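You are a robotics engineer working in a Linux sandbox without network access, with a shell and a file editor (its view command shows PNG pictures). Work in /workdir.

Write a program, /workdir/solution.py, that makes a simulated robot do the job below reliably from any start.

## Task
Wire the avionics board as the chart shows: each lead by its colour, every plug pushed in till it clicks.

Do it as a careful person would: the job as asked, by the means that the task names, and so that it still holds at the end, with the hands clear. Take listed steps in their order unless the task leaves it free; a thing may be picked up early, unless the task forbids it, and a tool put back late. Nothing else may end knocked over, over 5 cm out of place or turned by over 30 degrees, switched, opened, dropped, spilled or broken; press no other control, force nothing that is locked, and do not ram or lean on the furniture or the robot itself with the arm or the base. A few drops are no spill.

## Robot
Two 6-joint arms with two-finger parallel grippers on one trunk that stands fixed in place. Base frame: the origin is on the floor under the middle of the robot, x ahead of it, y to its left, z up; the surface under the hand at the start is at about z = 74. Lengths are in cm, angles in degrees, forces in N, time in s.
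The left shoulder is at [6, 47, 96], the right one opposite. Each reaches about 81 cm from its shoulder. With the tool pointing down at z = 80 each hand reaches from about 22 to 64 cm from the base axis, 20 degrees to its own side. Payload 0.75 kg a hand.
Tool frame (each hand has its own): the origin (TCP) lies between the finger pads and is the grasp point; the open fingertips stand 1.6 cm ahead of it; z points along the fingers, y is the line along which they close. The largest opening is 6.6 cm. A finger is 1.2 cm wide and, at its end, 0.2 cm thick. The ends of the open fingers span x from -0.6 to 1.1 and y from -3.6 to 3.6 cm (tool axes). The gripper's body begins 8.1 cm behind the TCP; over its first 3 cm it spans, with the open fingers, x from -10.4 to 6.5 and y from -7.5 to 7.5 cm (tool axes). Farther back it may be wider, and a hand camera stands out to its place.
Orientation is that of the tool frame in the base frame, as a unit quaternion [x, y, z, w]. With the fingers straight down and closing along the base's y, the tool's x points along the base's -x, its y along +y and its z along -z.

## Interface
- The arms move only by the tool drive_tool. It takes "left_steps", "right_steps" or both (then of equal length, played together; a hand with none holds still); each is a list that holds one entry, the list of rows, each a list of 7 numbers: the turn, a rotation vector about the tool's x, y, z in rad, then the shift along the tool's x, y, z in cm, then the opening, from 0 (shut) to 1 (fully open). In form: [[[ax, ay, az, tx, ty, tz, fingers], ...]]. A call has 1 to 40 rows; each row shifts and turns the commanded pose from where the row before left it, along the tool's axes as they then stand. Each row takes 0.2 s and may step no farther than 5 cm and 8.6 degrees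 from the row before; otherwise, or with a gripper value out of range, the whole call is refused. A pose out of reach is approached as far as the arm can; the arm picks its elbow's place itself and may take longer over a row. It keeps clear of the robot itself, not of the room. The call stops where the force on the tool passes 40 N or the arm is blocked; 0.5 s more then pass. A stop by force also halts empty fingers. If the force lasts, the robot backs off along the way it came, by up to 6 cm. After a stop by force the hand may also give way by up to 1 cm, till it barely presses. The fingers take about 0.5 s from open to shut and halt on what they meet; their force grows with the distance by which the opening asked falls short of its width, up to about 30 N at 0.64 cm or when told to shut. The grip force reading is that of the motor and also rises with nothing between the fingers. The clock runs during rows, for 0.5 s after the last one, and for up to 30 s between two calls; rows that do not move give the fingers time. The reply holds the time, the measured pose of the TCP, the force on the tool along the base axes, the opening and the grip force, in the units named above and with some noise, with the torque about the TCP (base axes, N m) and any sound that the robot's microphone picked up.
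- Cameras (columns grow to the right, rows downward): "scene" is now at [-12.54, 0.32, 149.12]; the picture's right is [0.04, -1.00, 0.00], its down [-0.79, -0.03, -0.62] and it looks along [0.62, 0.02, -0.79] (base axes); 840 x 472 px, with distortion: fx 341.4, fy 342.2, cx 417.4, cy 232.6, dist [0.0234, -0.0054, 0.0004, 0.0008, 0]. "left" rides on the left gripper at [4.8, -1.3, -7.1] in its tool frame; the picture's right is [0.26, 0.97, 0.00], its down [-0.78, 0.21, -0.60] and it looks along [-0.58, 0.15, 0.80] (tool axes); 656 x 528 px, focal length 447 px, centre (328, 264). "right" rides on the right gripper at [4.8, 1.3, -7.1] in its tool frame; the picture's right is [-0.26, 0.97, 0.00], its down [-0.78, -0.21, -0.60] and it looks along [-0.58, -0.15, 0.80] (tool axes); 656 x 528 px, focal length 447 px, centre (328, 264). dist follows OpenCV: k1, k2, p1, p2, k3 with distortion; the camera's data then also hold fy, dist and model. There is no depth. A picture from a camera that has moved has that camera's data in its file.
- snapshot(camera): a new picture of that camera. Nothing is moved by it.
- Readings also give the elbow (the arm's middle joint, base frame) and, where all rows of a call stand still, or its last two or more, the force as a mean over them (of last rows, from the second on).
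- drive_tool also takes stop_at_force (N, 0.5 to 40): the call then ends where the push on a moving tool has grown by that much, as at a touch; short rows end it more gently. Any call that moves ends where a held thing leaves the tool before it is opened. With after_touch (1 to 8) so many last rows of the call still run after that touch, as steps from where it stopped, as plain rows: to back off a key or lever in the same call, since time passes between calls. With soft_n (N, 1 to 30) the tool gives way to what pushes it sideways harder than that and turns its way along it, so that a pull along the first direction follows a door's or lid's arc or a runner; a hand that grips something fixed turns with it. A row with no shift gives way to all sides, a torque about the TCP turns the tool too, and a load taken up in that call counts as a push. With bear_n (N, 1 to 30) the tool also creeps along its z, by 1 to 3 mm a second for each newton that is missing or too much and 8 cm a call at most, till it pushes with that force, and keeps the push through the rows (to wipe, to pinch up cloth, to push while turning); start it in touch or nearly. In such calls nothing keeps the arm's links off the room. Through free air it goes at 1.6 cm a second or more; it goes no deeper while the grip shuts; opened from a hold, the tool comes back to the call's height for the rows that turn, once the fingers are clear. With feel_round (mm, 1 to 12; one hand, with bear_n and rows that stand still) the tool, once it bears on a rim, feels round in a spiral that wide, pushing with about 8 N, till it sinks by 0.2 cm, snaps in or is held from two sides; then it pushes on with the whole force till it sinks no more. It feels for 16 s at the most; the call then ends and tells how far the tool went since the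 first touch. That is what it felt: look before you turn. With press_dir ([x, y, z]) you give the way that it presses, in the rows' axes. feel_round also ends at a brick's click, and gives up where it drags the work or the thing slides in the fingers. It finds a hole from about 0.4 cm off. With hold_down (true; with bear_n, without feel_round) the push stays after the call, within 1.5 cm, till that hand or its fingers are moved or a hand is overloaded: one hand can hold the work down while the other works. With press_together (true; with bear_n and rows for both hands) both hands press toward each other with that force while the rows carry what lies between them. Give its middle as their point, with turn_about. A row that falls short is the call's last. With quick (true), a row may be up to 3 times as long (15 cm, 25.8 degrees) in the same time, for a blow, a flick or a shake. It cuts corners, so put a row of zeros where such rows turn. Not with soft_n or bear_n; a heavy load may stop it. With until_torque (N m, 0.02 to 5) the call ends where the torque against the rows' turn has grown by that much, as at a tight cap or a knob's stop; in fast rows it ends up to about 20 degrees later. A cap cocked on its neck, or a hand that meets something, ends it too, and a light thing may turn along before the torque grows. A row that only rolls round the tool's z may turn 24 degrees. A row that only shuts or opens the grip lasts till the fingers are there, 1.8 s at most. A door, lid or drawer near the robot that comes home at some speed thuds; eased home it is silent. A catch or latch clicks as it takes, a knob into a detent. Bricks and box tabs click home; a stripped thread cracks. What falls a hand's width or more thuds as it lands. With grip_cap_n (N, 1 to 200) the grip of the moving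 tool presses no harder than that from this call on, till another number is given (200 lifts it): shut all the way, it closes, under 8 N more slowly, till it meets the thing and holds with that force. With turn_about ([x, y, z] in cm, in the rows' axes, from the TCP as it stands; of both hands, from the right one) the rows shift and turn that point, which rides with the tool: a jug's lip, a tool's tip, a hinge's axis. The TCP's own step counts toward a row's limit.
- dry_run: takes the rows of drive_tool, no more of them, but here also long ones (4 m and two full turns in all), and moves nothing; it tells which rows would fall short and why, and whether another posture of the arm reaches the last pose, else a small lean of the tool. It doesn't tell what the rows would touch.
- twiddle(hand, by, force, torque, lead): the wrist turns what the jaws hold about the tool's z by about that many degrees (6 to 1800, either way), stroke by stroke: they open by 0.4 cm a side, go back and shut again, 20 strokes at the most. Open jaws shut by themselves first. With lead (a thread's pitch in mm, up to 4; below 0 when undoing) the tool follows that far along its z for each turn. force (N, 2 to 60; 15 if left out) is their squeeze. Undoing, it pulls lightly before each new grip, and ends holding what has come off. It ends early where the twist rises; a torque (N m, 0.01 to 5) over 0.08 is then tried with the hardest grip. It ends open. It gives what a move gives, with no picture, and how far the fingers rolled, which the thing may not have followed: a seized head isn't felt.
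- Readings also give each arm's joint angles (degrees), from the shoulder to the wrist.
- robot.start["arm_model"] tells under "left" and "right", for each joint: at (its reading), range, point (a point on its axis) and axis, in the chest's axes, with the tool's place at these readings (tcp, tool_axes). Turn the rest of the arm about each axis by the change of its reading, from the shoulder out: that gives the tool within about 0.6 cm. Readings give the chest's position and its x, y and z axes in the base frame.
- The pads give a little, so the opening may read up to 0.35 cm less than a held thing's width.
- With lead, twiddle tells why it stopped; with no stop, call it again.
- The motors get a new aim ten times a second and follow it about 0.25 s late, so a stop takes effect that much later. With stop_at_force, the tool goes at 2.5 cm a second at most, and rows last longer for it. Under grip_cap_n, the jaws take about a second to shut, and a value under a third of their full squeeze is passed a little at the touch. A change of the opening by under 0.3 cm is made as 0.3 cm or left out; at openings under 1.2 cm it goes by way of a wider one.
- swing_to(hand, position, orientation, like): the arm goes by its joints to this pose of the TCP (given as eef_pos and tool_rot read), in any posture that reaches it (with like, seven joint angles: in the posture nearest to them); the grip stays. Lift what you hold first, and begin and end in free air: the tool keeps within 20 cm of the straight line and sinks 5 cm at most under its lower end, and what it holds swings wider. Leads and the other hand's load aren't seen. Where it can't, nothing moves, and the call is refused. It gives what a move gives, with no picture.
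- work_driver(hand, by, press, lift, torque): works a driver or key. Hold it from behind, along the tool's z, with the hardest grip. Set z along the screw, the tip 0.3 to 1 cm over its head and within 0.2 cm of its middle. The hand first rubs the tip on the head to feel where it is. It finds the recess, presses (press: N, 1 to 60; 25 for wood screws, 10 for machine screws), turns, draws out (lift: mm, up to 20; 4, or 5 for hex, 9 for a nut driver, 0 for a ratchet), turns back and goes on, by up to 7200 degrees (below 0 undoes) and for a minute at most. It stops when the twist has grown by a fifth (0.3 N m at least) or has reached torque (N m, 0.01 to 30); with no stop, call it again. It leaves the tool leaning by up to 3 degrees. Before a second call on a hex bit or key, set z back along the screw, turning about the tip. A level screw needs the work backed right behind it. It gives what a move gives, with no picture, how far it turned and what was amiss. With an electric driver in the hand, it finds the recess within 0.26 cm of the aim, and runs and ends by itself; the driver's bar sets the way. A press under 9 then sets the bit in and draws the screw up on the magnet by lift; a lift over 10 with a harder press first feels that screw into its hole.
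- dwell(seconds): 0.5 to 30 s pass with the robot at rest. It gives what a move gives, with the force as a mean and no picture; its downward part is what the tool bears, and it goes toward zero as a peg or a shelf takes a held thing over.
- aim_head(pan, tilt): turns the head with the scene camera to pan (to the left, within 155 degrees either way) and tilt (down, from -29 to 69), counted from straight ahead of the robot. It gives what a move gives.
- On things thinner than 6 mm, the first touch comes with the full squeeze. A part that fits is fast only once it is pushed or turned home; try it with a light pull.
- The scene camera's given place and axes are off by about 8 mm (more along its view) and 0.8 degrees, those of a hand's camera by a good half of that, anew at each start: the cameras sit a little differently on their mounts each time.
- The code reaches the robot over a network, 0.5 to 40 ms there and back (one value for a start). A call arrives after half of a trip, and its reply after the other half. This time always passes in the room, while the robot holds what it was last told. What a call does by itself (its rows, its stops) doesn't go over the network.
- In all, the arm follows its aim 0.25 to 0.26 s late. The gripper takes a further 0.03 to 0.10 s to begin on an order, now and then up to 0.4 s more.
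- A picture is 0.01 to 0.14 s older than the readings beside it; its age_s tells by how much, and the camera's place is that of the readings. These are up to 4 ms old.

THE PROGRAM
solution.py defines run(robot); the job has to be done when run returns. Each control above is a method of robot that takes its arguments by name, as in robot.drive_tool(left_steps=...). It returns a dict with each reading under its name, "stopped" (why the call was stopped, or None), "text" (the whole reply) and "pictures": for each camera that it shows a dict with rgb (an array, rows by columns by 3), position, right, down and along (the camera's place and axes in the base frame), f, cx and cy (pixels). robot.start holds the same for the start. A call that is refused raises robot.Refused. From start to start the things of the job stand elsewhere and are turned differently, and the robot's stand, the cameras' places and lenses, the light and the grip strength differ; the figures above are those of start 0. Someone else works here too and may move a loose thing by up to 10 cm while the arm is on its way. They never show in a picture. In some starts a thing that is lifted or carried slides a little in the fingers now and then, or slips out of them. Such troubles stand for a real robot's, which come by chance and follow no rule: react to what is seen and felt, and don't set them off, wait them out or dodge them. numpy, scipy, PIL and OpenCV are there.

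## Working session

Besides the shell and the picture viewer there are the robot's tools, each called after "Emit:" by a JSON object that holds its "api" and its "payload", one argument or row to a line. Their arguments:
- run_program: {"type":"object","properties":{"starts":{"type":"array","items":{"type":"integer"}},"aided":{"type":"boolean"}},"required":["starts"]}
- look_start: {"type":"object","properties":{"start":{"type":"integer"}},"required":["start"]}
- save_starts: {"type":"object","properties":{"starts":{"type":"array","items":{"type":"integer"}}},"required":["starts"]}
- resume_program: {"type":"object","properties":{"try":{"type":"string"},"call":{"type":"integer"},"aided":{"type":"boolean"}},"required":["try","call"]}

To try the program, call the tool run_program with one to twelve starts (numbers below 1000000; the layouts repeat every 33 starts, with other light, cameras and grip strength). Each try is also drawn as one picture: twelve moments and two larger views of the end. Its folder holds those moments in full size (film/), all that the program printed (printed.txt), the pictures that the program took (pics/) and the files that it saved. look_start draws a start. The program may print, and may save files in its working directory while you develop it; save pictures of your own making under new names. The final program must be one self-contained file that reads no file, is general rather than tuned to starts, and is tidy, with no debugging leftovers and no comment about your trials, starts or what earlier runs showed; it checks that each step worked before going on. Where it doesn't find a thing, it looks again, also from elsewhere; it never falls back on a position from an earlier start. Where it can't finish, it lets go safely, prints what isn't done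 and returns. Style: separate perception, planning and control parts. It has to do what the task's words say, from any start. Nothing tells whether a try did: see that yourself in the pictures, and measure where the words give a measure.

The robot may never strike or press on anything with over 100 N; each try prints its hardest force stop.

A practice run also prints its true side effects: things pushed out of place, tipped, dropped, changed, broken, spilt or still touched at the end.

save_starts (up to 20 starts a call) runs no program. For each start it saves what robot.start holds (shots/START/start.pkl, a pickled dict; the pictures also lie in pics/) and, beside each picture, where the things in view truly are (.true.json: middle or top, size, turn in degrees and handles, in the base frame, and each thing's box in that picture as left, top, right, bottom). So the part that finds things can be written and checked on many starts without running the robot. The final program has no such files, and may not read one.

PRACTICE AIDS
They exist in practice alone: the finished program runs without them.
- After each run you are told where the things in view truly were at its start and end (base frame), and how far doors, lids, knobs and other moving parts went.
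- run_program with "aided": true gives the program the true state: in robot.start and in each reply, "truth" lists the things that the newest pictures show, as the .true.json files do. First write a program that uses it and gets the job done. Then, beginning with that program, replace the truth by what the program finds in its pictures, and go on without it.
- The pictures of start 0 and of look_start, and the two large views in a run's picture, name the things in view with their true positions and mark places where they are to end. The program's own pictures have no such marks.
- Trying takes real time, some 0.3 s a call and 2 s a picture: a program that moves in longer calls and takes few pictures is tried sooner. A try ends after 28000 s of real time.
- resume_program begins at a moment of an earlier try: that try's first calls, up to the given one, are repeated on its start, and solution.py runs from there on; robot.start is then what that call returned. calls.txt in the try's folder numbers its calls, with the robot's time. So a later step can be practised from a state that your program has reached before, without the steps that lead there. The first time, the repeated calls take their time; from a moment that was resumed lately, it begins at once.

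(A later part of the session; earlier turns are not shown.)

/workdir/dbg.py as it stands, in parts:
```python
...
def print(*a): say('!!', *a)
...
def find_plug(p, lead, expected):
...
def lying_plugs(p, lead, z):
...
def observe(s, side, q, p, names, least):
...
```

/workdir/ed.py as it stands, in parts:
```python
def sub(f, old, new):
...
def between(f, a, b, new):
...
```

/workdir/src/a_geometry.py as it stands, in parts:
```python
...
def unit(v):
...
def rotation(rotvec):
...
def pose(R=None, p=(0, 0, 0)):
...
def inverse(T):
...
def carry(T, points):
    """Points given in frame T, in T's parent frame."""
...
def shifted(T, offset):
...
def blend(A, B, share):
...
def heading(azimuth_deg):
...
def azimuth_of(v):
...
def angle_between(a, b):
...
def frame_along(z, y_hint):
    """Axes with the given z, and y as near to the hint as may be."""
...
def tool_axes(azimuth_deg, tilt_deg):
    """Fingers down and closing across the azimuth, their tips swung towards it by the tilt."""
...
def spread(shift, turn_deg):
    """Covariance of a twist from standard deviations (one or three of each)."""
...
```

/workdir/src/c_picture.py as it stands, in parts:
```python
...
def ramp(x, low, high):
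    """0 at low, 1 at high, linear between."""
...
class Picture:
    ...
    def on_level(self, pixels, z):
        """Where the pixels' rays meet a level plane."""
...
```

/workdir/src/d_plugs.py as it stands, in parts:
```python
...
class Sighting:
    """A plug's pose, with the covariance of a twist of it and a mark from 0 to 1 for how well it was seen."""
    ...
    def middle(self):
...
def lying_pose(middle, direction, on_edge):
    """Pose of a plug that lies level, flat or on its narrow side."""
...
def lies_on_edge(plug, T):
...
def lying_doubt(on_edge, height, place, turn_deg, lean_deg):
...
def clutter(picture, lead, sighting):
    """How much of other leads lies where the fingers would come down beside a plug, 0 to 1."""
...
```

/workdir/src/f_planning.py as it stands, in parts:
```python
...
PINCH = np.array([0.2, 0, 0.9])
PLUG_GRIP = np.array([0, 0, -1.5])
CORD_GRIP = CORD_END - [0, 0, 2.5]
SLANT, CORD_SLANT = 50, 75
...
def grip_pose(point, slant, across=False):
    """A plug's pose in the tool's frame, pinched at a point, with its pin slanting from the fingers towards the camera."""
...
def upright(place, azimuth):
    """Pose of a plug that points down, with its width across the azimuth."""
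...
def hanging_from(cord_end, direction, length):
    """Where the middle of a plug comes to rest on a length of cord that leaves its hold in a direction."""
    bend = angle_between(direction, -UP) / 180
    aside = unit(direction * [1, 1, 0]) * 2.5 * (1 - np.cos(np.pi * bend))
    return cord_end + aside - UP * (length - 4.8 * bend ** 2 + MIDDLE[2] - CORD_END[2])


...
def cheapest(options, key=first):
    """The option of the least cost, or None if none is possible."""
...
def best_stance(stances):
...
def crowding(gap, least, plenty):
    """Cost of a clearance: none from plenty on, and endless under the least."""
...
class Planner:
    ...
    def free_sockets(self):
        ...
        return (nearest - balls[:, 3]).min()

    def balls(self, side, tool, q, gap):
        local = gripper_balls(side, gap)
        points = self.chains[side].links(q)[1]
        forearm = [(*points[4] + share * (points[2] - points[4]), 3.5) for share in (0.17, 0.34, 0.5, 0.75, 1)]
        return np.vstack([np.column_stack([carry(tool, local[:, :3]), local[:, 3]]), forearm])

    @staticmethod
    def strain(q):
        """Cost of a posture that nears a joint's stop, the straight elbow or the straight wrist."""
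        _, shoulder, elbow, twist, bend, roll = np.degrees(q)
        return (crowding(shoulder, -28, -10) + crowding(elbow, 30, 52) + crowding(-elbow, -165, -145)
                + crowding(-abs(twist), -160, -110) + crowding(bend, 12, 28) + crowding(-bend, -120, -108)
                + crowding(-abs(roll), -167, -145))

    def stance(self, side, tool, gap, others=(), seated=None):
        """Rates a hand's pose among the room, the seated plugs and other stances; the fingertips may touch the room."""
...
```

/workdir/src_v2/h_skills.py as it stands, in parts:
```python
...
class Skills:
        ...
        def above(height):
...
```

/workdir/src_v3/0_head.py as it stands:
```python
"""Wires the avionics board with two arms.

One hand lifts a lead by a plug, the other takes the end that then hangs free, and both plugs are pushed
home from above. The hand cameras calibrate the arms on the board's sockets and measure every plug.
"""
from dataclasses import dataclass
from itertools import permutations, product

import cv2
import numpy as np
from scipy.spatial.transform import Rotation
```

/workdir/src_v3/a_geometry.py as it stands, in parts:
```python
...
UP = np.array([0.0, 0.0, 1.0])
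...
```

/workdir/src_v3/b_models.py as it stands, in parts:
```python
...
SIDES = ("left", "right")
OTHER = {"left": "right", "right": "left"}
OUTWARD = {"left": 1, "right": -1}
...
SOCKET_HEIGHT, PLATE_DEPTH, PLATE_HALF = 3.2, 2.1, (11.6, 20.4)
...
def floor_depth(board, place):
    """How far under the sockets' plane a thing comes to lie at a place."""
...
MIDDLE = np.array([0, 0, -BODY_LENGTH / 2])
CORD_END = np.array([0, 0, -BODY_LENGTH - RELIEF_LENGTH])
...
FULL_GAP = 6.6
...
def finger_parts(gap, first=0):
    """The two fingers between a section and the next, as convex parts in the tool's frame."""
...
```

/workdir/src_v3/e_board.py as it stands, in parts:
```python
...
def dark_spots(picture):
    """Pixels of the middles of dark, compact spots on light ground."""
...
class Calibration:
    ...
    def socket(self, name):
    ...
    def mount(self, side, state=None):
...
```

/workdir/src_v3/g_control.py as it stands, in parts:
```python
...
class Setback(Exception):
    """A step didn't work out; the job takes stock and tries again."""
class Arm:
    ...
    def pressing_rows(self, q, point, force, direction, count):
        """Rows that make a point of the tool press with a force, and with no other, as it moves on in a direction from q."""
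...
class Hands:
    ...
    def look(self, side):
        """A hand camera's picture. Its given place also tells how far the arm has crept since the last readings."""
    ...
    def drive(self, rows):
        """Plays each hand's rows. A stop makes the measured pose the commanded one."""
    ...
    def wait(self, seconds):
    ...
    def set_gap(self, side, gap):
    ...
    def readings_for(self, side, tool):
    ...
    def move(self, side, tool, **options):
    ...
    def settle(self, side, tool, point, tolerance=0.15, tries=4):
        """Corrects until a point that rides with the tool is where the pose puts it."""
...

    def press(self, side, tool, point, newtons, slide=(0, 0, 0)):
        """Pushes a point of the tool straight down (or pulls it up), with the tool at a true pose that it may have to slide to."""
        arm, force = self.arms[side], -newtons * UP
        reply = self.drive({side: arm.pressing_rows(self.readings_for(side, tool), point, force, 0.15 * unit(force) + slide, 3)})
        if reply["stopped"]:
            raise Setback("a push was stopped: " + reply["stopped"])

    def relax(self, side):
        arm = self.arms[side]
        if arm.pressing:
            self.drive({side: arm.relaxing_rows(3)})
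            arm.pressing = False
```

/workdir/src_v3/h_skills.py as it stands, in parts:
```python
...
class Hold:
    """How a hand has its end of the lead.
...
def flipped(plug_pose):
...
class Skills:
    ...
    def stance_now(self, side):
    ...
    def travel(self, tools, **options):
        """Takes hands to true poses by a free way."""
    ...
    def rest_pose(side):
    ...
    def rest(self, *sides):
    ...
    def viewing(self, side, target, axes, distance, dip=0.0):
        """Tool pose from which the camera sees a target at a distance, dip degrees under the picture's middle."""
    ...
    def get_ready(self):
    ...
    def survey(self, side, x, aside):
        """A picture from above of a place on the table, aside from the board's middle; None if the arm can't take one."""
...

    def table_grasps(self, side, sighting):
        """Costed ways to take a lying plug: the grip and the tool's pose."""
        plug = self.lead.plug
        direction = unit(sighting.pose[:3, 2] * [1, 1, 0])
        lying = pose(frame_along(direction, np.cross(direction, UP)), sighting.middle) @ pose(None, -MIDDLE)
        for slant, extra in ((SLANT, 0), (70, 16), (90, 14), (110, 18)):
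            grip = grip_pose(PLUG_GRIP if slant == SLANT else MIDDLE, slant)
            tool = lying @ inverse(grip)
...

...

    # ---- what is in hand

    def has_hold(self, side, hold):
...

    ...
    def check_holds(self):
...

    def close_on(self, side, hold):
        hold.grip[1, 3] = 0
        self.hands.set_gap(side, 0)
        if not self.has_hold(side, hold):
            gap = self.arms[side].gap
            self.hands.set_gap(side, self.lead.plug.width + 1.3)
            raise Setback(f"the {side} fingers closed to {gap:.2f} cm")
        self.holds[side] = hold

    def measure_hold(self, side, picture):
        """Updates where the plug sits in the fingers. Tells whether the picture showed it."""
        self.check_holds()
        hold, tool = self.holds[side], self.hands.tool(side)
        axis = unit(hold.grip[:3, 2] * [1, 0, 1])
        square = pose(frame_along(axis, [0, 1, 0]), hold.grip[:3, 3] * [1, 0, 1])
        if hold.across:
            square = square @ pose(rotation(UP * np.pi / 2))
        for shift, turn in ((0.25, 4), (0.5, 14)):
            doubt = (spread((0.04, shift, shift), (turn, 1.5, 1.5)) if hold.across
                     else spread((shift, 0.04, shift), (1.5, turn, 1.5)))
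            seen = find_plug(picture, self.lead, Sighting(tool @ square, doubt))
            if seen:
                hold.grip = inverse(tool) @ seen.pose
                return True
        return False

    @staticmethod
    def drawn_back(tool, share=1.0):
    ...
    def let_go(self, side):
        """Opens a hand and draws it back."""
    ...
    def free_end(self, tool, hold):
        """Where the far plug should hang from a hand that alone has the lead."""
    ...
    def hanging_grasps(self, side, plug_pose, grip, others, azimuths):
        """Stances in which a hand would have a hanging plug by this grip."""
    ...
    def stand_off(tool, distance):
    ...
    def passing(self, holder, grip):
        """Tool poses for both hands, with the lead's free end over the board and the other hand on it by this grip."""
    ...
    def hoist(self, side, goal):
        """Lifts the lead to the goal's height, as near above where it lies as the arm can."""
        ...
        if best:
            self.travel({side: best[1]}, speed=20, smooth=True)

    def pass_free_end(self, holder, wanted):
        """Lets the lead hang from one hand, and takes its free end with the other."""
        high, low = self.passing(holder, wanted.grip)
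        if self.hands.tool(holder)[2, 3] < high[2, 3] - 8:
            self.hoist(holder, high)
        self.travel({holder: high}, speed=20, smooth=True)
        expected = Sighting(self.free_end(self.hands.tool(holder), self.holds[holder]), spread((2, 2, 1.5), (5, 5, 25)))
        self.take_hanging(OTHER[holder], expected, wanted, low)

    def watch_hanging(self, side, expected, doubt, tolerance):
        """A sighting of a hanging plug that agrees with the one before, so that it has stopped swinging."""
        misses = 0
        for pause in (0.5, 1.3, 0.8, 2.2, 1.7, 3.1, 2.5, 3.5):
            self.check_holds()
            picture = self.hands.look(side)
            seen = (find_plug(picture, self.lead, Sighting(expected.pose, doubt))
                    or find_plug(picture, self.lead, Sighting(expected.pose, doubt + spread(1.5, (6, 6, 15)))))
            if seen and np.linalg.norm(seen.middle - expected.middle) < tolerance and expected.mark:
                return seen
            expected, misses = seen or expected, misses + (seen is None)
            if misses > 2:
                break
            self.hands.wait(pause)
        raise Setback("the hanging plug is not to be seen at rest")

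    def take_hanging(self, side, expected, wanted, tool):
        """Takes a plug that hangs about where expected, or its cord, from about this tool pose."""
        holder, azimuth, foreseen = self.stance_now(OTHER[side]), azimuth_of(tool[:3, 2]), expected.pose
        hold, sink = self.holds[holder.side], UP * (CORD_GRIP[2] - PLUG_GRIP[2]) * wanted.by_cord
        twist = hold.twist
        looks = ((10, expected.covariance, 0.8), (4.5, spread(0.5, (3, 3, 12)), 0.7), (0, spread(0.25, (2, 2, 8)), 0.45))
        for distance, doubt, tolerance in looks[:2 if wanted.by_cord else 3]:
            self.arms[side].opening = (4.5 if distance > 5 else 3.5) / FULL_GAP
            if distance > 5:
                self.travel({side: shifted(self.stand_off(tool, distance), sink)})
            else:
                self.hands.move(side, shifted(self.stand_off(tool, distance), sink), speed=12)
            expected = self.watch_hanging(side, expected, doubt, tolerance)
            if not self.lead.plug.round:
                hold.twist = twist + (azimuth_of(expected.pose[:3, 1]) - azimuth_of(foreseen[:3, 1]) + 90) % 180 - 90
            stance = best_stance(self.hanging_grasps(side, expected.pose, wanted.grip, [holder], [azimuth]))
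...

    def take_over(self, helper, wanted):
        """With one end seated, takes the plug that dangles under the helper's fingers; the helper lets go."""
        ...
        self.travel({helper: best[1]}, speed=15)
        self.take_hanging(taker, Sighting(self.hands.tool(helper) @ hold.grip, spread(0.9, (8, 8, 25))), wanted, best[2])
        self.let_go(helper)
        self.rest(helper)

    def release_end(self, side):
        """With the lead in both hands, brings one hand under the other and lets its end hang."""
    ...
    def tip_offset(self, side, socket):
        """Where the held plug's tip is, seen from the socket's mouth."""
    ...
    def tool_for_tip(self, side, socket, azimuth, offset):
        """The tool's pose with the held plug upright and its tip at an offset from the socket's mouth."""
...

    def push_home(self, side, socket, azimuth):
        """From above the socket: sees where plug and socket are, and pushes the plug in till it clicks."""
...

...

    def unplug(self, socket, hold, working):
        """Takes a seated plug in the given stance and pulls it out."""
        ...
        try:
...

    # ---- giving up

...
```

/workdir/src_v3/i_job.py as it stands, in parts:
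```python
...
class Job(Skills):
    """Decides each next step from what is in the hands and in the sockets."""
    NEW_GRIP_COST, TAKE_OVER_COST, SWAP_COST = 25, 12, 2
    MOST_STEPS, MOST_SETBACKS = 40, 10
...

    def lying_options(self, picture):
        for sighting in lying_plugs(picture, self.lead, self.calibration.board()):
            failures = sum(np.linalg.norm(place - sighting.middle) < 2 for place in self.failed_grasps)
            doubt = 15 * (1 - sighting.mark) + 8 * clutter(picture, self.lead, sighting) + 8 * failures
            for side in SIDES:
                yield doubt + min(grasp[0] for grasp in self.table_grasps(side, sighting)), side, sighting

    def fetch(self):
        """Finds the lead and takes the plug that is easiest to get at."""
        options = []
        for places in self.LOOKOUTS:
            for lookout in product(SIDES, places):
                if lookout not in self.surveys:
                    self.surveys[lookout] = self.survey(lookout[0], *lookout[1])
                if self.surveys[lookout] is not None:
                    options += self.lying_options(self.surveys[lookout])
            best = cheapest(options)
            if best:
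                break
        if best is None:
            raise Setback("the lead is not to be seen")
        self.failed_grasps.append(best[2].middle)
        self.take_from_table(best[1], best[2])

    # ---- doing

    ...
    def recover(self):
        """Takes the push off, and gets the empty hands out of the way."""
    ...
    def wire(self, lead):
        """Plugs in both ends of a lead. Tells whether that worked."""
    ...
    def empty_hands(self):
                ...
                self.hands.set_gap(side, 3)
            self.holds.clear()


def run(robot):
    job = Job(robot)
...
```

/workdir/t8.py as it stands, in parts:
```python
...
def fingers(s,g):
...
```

```bash
cd /workdir; python - <<'E'
from ed import *
# planning
sub('src/f_planning.py','''    aside = unit(direction * [1, 1, 0]) * 2.5 * (1 - np.cos(np.pi * bend))
    return cord_end + aside - UP * (length - 4.8 * bend ** 2 + MIDDLE[2] - CORD_END[2])''','''    aside = unit(direction * [1, 1, 0]) * 3.3 * bend ** 2 / 0.8
    return cord_end + aside - UP * (length - 4.2 * bend ** 2 + MIDDLE[2] - CORD_END[2])'''.replace('3.3 * bend ** 2 / 0.8','4.1 * bend ** 2'))
sub('src/f_planning.py','''        return (crowding(shoulder, -28, -10) + crowding(elbow, 30, 52)''','''        return (crowding(shoulder, -28, -10) + crowding(-shoulder, -65, -56) + crowding(elbow, 30, 52)''')
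sub('src/f_planning.py','''crowding(elbow, 30, 52) + crowding(-elbow, -165, -145)
                + crowding(-abs(twist), -160, -110) + crowding(bend, 12, 28) + crowding(-bend, -120, -108)
                + crowding(-abs(roll), -167, -145))''','''crowding(elbow, 30, 52)
                + crowding(-elbow, -165, -145) + crowding(-abs(twist), -160, -110) + crowding(bend, 12, 28)
                + crowding(-bend, -120, -108) + crowding(-abs(roll), -167, -145))''')
# control
between('src/g_control.py','    def press(self','    def relax(','''    def press(self, side, tool, point, force, slide=(0, 0, 0)):
        """Pushes down (or pulls up) at a point of the tool, with the tool at a true pose that it may have to slide to."""
        direction = 0.15 * np.sign(force[2]) * UP + slide
        reply = self.drive({side: self.arms[side].pressing_rows(self.readings_for(side, tool), point, force, direction, 3)})
        if reply["stopped"]:
            raise Setback("a push was stopped: " + reply["stopped"])

''')
H='src/h_skills.py'
between(H,'    def table_grasps(','    # ---- what is in hand','''    def level_tool(self, plug_pose, grip, floor_z):
        """The tool's pose above a lying plug for a grip, with the fingertips clear of the floor."""
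        tool = min((T @ inverse(grip) for T in (plug_pose, flipped(plug_pose))), key=lambda T: T[2, 2])
        return shifted(tool, UP * max(0.0, floor_z + 0.03 - carry(tool, np.vstack(finger_parts(0)))[:, 2].min()))

    def table_grasps(self, side, sighting):
        """Costed ways to take a lying plug: the grip and the tool's pose."""
        plug, on_edge = self.lead.plug, lies_on_edge(self.lead.plug, sighting.pose)
        lying = lying_pose(sighting.middle, sighting.pose[:3, 2], on_edge)
        for slant, extra in ((SLANT, 0), (70, 16), (90, 14), (110, 18)):
            grip = grip_pose(PLUG_GRIP if slant == SLANT else MIDDLE, slant, on_edge)
            tool = self.level_tool(lying, grip, sighting.middle[2] - (plug.width if on_edge else plug.thickness) / 2)
            cost = extra + sum(self.planner.stance(side, shifted(tool, UP * up), plug.width + 1.3).cost for up in (0, 6)) / 2
            yield cost, shifted(grip, (lying[:3, 3] - (tool @ grip)[:3, 3]) @ tool[:3, :3]), tool

    def take_from_table(self, side, sighting):
        plug, on_edge = self.lead.plug, lies_on_edge(self.lead.plug, sighting.pose)
        on_table = floor_depth(self.calibration.board(), sighting.middle) == SOCKET_HEIGHT
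        doubt = lying_doubt(on_edge, 0.25 if on_table else 0.8, 1.2, 8, 3 if on_table else 10)
        for height in (6, 2):
            grasp = cheapest(self.table_grasps(side, sighting))
            if grasp is None:
                raise Setback("the plug lies out of reach")
            self.arms[side].opening = (plug.width + (2.5 if height > 3 else 1.3)) / FULL_GAP
            if height > 3:
                self.travel({side: shifted(grasp[2], UP * height), OTHER[side]: self.rest_pose(OTHER[side])})
            else:
                self.hands.move(side, shifted(grasp[2], UP * height))
            sighting = find_plug(self.hands.look(side), self.lead, Sighting(sighting.pose, doubt),
                                 [lying_doubt(on_edge, 0.5, 1.2, 16, 10)], 0.6)
            if sighting is None:
                raise Setback("the plug isn't where it was")
            doubt = lying_doubt(on_edge, 0.15, 0.3, 4, 3)
        _, grip, tool = cheapest(self.table_grasps(side, sighting)) or grasp
        self.hands.settle(side, shifted(tool, UP * 1.2), PINCH, 0.2, 2)
        self.hands.move(side, tool, speed=5)
        self.hands.settle(side, tool, PINCH, 0.2, 2)
        self.close_on(side, Hold(inverse(self.hands.tool(side)) @ tool @ grip))
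        self.hands.move(side, shifted(self.hands.tool(side), UP * 6), speed=6)
        self.measure_hold(side, self.hands.look(side))

''')
between(H,'    def close_on(','    @staticmethod\n    def drawn_back','''    def close_on(self, side, hold):
        """Shuts a hand. A flat plug may turn between the fingers as they meet it."""
        hold.grip[1, 3] = 0
        self.hands.set_gap(side, 0)
        for result in (hold, Hold(hold.grip @ pose(rotation(UP * np.pi / 2)), hold.by_cord)):
            if self.has_hold(side, result):
                self.holds[side] = result
                return
        gap = self.arms[side].gap
        self.hands.set_gap(side, self.lead.plug.width + 1.3)
        raise Setback(f"the {side} fingers closed to {gap:.2f} cm")

    def measure_hold(self, side, picture, least=0.55):
        """Updates where the plug sits in the fingers. Tells whether the picture showed it."""
        self.check_holds()
        hold, tool = self.holds[side], self.hands.tool(side)
        square = pose(frame_along(hold.grip[:3, 2] * [1, 0, 1], [0, 1, 0]), hold.grip[:3, 3] * [1, 0, 1])
        if hold.across:
            square = square @ pose(rotation(UP * np.pi / 2))
        doubts = [spread((0.04, shift, shift), (turn, 1.5, 1.5)) if hold.across else spread((shift, 0.04, shift), (1.5, turn, 1.5))
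                  for shift, turn in ((0.25, 4), (0.4, 12), (0.8, 28))]
        seen = find_plug(picture, self.lead, Sighting(tool @ square, doubts[0]), doubts[1:], least)
        if seen:
            hold.grip = inverse(tool) @ seen.pose
        return seen is not None

''')
sub(H,'''            self.travel({side: best[1]}, speed=20, smooth=True)

    def pass_free_end''','''            self.travel({side: best[1]}, speed=12, smooth=True)

    def pass_free_end''')
between(H,'    def pass_free_end(','    def take_over(','''    def pass_free_end(self, holder, wanted):
        """Lets the lead hang from one hand, and takes its free end with the other."""
        taker, hold = OTHER[holder], self.holds[holder]
        for _ in range(3):
            high, low = self.passing(holder, wanted.grip)
            if self.hands.tool(holder)[2, 3] < high[2, 3] - 8:
                self.hoist(holder, high)
            self.travel({holder: high}, speed=20, smooth=True)
            foreseen = self.free_end(self.hands.tool(holder), hold)
            seen = self.spot_hanging(taker, Sighting(foreseen, spread((1.3, 1.3, 0.8), (5, 5, 30))), low)
            if not self.lead.plug.round:
                hold.twist += (azimuth_of(seen.pose[:3, 1]) - azimuth_of(foreseen[:3, 1]) + 90) % 180 - 90
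            stance = self.grasp_for(taker, seen, wanted, low, (0, -20, 20))
            if stance and stance.cost < 20:
                return self.take_hanging(taker, seen, wanted, stance.tool)
            self.rest(taker)
        raise Setback("the plug hangs out of reach")

    def grasp_for(self, side, seen, wanted, tool, turns=(0,)):
        """The best stance for taking a hanging plug; a round one from about where this tool pose is."""
        azimuths = azimuth_of(tool[:3, 2]) + np.array(turns)
        straight = upright(seen.middle + UP * MIDDLE[2], azimuth_of(seen.pose[:3, 1]) - 90)
        options = [replace(stance, cost=stance.cost + 0.3 * angle_between(plug[:3, 2], seen.pose[:3, 2])
                           + 0.03 * angle_between(stance.tool[:3, 2], tool[:3, 2]))
                   for plug in (seen.pose, blend(seen.pose, straight, 0.5))
                   for stance in self.hanging_grasps(side, plug, wanted.grip, [self.stance_now(OTHER[side])], azimuths)]
        return best_stance(options)

    def vantage(self, side, middle, azimuth):
        """A tool pose from which a hanging plug shows from above, and against the mat if may be; or None."""
        board, holder, options = self.calibration.board(), self.stance_now(OTHER[side]), []
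        for turn, (tilt, distance) in product(range(-60, 61, 20), ((25, 23), (35, 22), (15, 27))):
            tool = self.viewing(side, middle, tool_axes(azimuth + turn, tilt), distance, 14)
            sight = middle - (tool @ self.calibration.mount(side))[:3, 3]
            ground = [middle + sight * (board[2, 3] - depth - middle[2]) / sight[2] for depth in (-2, 0, 2, 4)]
            bright = sum(floor_depth(board, place) == 0 or not 22 < place[0] < board[0, 3] + 16 for place in ground)
            options.append((self.planner.stance(side, tool, FULL_GAP, [holder]).cost + 2 * bright + 0.04 * abs(turn), tool))
        return (cheapest(options) or (0, None))[1]

    def spot_hanging(self, side, expected, tool):
        """Finds the free end, from the side and from above; a flat plug's turn shows best from above."""
        views = [self.stand_off(tool, 10), self.vantage(side, expected.middle, azimuth_of(tool[:3, 2]))]
        for view in views if self.lead.plug.round else views[::-1]:
            if view is not None:
                self.arms[side].opening = 1.0
                self.travel({side: view})
                seen = self.watch_hanging(side, expected, [spread(2, (16, 16, 30))], 0.8, 0.66)
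                if seen:
                    return seen
        raise Setback("the hanging plug is not to be seen")

    def watch_hanging(self, side, expected, widenings, tolerance, least):
        """A sighting of a hanging plug that agrees with the one before, so that it has stopped swinging; or None."""
        last, misses = expected if expected.mark else None, 0
        for pause in (0.5, 1.3, 0.8, 2.2, 1.7, 3.1, 2.5, 3.5):
            self.check_holds()
            seen = find_plug(self.hands.look(side), self.lead, expected, widenings, least)
            if seen and last and np.linalg.norm(seen.middle - last.middle) < tolerance:
                return seen
            last, misses = seen or last, misses + (seen is None)
            if misses == 2:
                return None
            self.hands.wait(pause)
        raise Setback("the hanging plug doesn't come to rest")

    def take_hanging(self, side, seen, wanted, tool):
        """Closes in on a hanging plug, or on its cord, from near this tool pose, and takes it."""
        sink = UP * (CORD_GRIP[2] - PLUG_GRIP[2]) * wanted.by_cord
        self.arms[side].opening = 4 / FULL_GAP
        self.travel({side: shifted(self.stand_off(tool, 9), sink)})
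        for distance, tolerance in ((4.5, 0.7), (0, 0.45))[:1 if wanted.by_cord else 2]:
            self.hands.move(side, shifted(self.stand_off(tool, distance), sink), speed=12)
            expected = Sighting(seen.pose, 4 * seen.covariance + spread(0.3, (2, 2, 6)), seen.mark)
            seen = self.watch_hanging(side, expected, [spread(0.9, (12, 12, 25))], tolerance, 0.6) or expected
            stance = self.grasp_for(side, seen, wanted, tool)
            if not seen.mark or stance is None or angle_between(stance.tool[:3, 2], tool[:3, 2]) > 50:
                raise Setback("the hanging plug is not where it can be taken")
            tool = stance.tool
        self.hands.settle(side, tool, PINCH, 0.2, 3)
        self.close_on(side, Hold(inverse(self.hands.tool(side)) @ tool @ wanted.grip, wanted.by_cord))
        if not wanted.by_cord:
            self.measure_hold(side, self.hands.look(side))

''')
sub(H,'''        self.take_hanging(taker, Sighting(self.hands.tool(helper) @ hold.grip, spread(0.9, (8, 8, 25))), wanted, best[2])
''','''        self.arms[taker].opening = 4.5 / FULL_GAP
        self.travel({taker: self.stand_off(best[2], 9)})
        expected = Sighting(self.hands.tool(helper) @ hold.grip, spread(0.9, (8, 8, 25)))
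        seen = self.watch_hanging(taker, expected, [spread(1.2, (16, 16, 30))], 0.8, 0.55)
        stance = seen and self.grasp_for(taker, seen, wanted, best[2], (0, -20, 20))
        if not stance:
            raise Setback("the plug under the other hand can't be taken")
        self.take_hanging(taker, seen, wanted, stance.tool)
''')
between(H,'    def push_home(','    def unplug(','''    def take_aim(self, side, socket, azimuth):
        """Brings the plug just over the socket, and sees where both truly are."""
        self.hands.move(side, self.tool_for_tip(side, socket, azimuth, 0.9 * UP), speed=10)
        picture = self.hands.look(side)
        shown = self.measure_hold(side, picture, 0.75)
        if not self.calibration.observe(side, self.arms[side].q, picture, [socket], 1):
            self.calibration.observe(side, self.arms[side].q, picture, self.planner.free_sockets(), 2)
        for height in (5, 9):
            if not shown:
                self.hands.move(side, self.tool_for_tip(side, socket, azimuth, height * UP), speed=10)
                shown = self.measure_hold(side, self.hands.look(side))
        if not shown:
            raise Setback("the plug is not to be seen in the fingers")
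        plug = self.lead.plug
        if self.planner.stance(side, self.tool_for_tip(side, socket, azimuth, 0.3 * UP - plug.tip), plug.width).cost == np.inf:
            raise Setback("the plug has shifted in the fingers")
        if self.tip_offset(side, socket)[2] > 2:
            self.hands.move(side, self.tool_for_tip(side, socket, azimuth, 0.9 * UP), speed=10)
        self.hands.settle(side, self.tool_for_tip(side, socket, azimuth, 0.25 * UP), carry(self.holds[side].grip, plug.tip), 0.13)

    def push_home(self, side, socket, azimuth):
        """From above the socket: pushes the plug in till it clicks."""
        clicks = self.hands.clicks
        for radius in (0.16, 0.28, 0.38):
            self.take_aim(side, socket, azimuth)
            try:
                if self.feel_for_mouth(side, socket, azimuth, radius):
                    self.bear_down(side, socket, azimuth)
            except Setback as setback:
                print(f"{self.lead.colour} lead: {setback}")
            self.hands.relax(side)
            if self.hands.clicks > clicks:
                self.planner.seated[socket] = self.lead.plug
                return
            self.draw_out(side, socket)
        raise Setback(f"no click from {socket}")

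    def feel_for_mouth(self, side, socket, azimuth, radius):
        """Slides the pin about under a light push. Tells whether it has sunk into the socket."""
        tip, lead_on = carry(self.holds[side].grip, self.lead.plug.tip), np.zeros(3)
        for spot in [np.zeros(3)] * 3 + [radius * heading(azimuth + a) for a in range(30, 360, 60)]:
            now = self.tip_offset(side, socket)
            slide = (spot - now) * [1, 1, 0] * (-0.2 < now[2] < 0.1)
            tool = self.tool_for_tip(side, socket, azimuth, spot + lead_on + UP * min(now[2], -0.1))
            self.hands.press(side, tool, tip, -6 * UP, slide)
            now = self.tip_offset(side, socket)
            if now[2] < -0.36:
                return True
            lead_on = np.clip(lead_on + 0.4 * (spot - now) * [1, 1, 0], -0.25, 0.25)
        return False

    def bear_down(self, side, socket, azimuth):
        """With the pin in the socket: pushes harder and harder, easing any push from the side, and rocks a plug that jams."""
        plug, clicks = self.lead.plug, self.hands.clicks
        tip, entry, sideways = carry(self.holds[side].grip, plug.tip), self.tip_offset(side, socket) * [1, 1, 0], np.zeros(3)
        steps = [(10, 0, 0), (15, 0, 0), (20, 0, 0), (20, 0, 0), (22, 2, 0), (22, -2, 0), (22, 0, 2.5), (22, 0, -2.5),
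                 (26, 3.5, 0), (26, -3.5, 0), (29, 0, 0)]
        for newtons, lean, nod in steps:
            offset = entry + self.tip_offset(side, socket) * UP
            pivot = pose(None, self.calibration.socket(socket) + offset)
            rock = pose(rotation(np.radians(lean) * heading(azimuth) + np.radians(nod) * heading(azimuth + 90)))
            tool = pivot @ rock @ inverse(pivot) @ self.tool_for_tip(side, socket, azimuth, offset)
            self.hands.press(side, tool, tip, sideways - newtons * UP)
            now, felt = self.tip_offset(side, socket), self.arms[side].wrench[:3] * [1, 1, 0]
            if self.hands.clicks > clicks and (now[2] < 0.07 - plug.pin_length or nod):
                return
            if np.linalg.norm(now[:2]) > 0.5:
                raise Setback(f"the plug has slid off {socket}")
            sideways = np.clip(sideways + 0.7 * felt * ramp(np.linalg.norm(felt), 4, 8), -12, 12)

    def draw_out(self, side, socket):
        """Pulls the held plug straight up, rocking it if need be, till its pin is clear of the socket."""
        start, tip = self.hands.tool(side), carry(self.holds[side].grip, self.lead.plug.tip)
        for newtons, lean in ((5, 0), (10, 0), (15, 0), (18, 2), (18, -2), (22, 0), (26, 3), (26, -3), (32, 0)):
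            if self.tip_offset(side, socket)[2] < -0.1:
                rock = pose(rotation(np.radians(lean) * np.cross(self.holds[side].grip[:3, 2], [0, 1, 0])))
                tool = shifted(start, (self.hands.tool(side) - start)[:3, 3] * UP) @ pose(None, tip) @ rock @ pose(None, -tip)
                self.hands.press(side, tool, tip, newtons * UP)
        self.hands.relax(side)
        self.check_holds()
        if self.tip_offset(side, socket)[2] < -0.1:
            raise Setback(f"the plug is stuck in {socket}")
        self.hands.move(side, shifted(self.hands.tool(side), 2 * UP), speed=8)

''')
between(H,'    # ---- giving up','','''    # ---- looking the work over, and giving up

    def open_holes(self, side):
        """The sockets that show empty from above though a plug has clicked in them."""
        board = self.calibration.board()[:3, 3]
        stance = best_stance(
            self.planner.stance(side, self.viewing(side, board + [0, 5 * OUTWARD[side], 0], tool_axes(-turn * OUTWARD[side], tilt), 30, 12), FULL_GAP)
            for turn in (0, 20, 40) for tilt in (-10, 5))
        if stance is None:
            return []
        self.arms[side].opening = 1.0
        self.travel({side: stance.tool})
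        picture, empty = self.hands.look(side), []
        self.rest(side)
        spots = picture.on_level(dark_spots(picture), board[2])
        for lead, name in ((lead, name) for lead in CHART for name in lead.sockets if name in self.planner.seated):
            mouth = self.calibration.socket(name)
            if (np.linalg.norm(spots - mouth, axis=1) < 0.5).any():
                if find_plug(picture, lead, Sighting(upright(mouth, 0), spread(0.3, 2))) is None:
                    empty.append(name)
        return empty

    def lay_down(self):
        """Lays the lead out on the mat, away from its edge; or, with one end seated, lowers the other. Then lets go."""
        if len(self.holds) == 2:
            self.release_end(min(SIDES, key=lambda side: self.hands.tool(side)[2, 3]))
        board, anchors = self.calibration.board(), self.anchors()
        for side, hold in list(self.holds.items()):
            places = ([anchors[0] + 12 * heading(bearing) for bearing in range(0, 360, 30)] if anchors
                      else [np.array([x, board[1, 3] + aside * OUTWARD[side], 0]) for x in (34, 38) for aside in (27, 33)])
            approach, options = (5 * UP if anchors else np.array([18, 0, 20])), []
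            for place, azimuth, height in product(places, (180, 150, 210), (1, 3)):
                floor_z = board[2, 3] - floor_depth(board, place)
                tool = self.level_tool(lying_pose((*place[:2], floor_z + height), heading(azimuth), hold.across), hold.grip, floor_z)
                cost = sum(self.planner.stance(side, shifted(tool, way), 3).cost for way in (0, approach))
                options.append((cost + 2 * tool[2, 3] + abs(azimuth - 180) / 10, tool))
            best = cheapest(options)
            if best:
                self.travel({side: shifted(best[1], approach + 8 * UP * (not anchors))}, speed=15, smooth=True)
                self.hands.move(side, shifted(best[1], approach), speed=8)
                self.hands.move(side, best[1], speed=8)
            self.let_go(side)
''')
sub('src/0_head.py','from dataclasses import dataclass','from dataclasses import dataclass, replace')
J='src/i_job.py'
between(J,'    def lying_options(','    # ---- doing','''    def lying_options(self, picture):
        for sighting in lying_plugs(picture, self.lead, self.calibration.board()):
            failures = sum(np.linalg.norm(place - sighting.middle) < 2 for place in self.failed_grasps)
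            doubt = 40 * ramp(sighting.mark, 0.9, 0.6) + 8 * clutter(picture, self.lead, sighting) + 12 * failures
            for side in SIDES:
                yield doubt + min(grasp[0] for grasp in self.table_grasps(side, sighting)), side, sighting

    def fetch(self):
        """Finds the lead and takes the plug that is easiest to get at."""
        options = []
        for places in self.LOOKOUTS:
            for lookout in product(SIDES, places):
                if lookout not in self.surveys:
                    self.surveys[lookout] = self.survey(lookout[0], *lookout[1])
                if self.surveys[lookout] is not None:
                    options += self.lying_options(self.surveys[lookout])
            best = cheapest(options)
            if best and best[0] < self.FAIR_GRASP_COST:
                break
        if best is None:
            raise Setback("the lead is not to be seen")
        self.failed_grasps.append(best[2].middle)
        self.take_from_table(best[1], best[2])

''')
sub(J,'''    NEW_GRIP_COST, TAKE_OVER_COST, SWAP_COST = 25, 12, 2''','''    NEW_GRIP_COST, TAKE_OVER_COST, SWAP_COST, FAIR_GRASP_COST = 25, 12, 2, 30''')
between(J,'def run(robot):','','''    def unfinished(self):
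        return [lead for lead in CHART if any(name not in self.planner.seated for name in lead.sockets)]

    def look_over(self):
        """Clears the hands away, and forgets the plugs that turn out to be no longer in their sockets."""
        try:
            self.recover()
            for side in SIDES:
                for name in self.open_holes(side):
                    del self.planner.seated[name]
        except Setback as setback:
            print(f"Looking the board over: {setback}")


def run(robot):
    job = Job(robot)
    for _ in range(3):
        try:
            job.get_ready()
            break
        except Setback as setback:
            print(f"Getting ready: {setback}")
    else:
        print("Not done: no lead is plugged in.")
        return
    for _ in range(2):
        leads = job.unfinished()
        for lead in leads:
            job.wire(lead)
        if leads:
            job.look_over()
    for lead in job.unfinished():
        print(f"Not done: the {lead.colour} lead.")
''')
sub(J,'''            self.holds.clear()


    def unfinished''','''            self.holds.clear()

    def unfinished''')
E
grep -n "def find_plug\|_find(\|def measure_hold\|_measure(\|def press\|_press(" dbg.py
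```

```text
39:def find_plug(p, lead, expected):
40:    s = _find(p, lead, expected); LOG.append(('find', p.n, lead.colour, (expected.pose, expected.covariance), s and (s.pose, s.covariance, s.mark)))
65:def measure_hold(s, side, p):
66:    ok = _measure(s, side, p); g = s.holds[side].grip; say('  hold', side, ok, carry(g, PLUG_GRIP), 'slant %.0f' % angle_between(g[:3, 2], UP), 'gap', s.arms[side].gap); return ok
74:def press(s, side, tool, point, newtons, *a):
77:    try: _press(s, side, tool, point, newtons, *a)
```

```bash
cd /workdir && ls && wc -l src/*.py && cat build.sh
```

```text
__pycache__
b1.pkl
b2.pkl
bench.py
build.sh
bview.py
cal17.pkl
dbg.py
dbg.txt
dev.py
ed.py
ex_am.py
ex_base.py
ex_base2.py
ex_base3.py
exp.py
fake
fake.py
full.py
k.pkl
keys.py
lab1.py
log.pkl
mont.py
pics
rep.sh
runs
sfm.pkl
sfm.py
sh.sh
shots
show.py
solution.py
src
src_v1
src_v2
src_v3
start0
t1.py
t10.py
t11.py
t12.py
t13.py
t14.py
t15.py
t16.py
t17.py
t18.py
t19.py
t2.py
t20.py
t21.py
t22.py
t23.py
t24.py
t25.py
t26.py
t27.py
t28.py
t29.py
t3.py
t30.py
t31.py
t32.py
t4.py
t5.py
t6.py
t7.py
t8.py
t9.py
v
    11 src/0_head.py
   166 src/a_geometry.py
   109 src/b_models.py
   151 src/c_picture.py
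   230 src/d_plugs.py
   212 src/e_board.py
   173 src/f_planning.py
   173 src/g_control.py
   639 src/h_skills.py
   215 src/i_job.py
  2079 total
#!/bin/bash
# build.sh [extra files]: concatenates the sources into solution.py
cd /workdir; cat src/[0a-y]_*.py "$@" > solution.py; python -m py_compile solution.py
```

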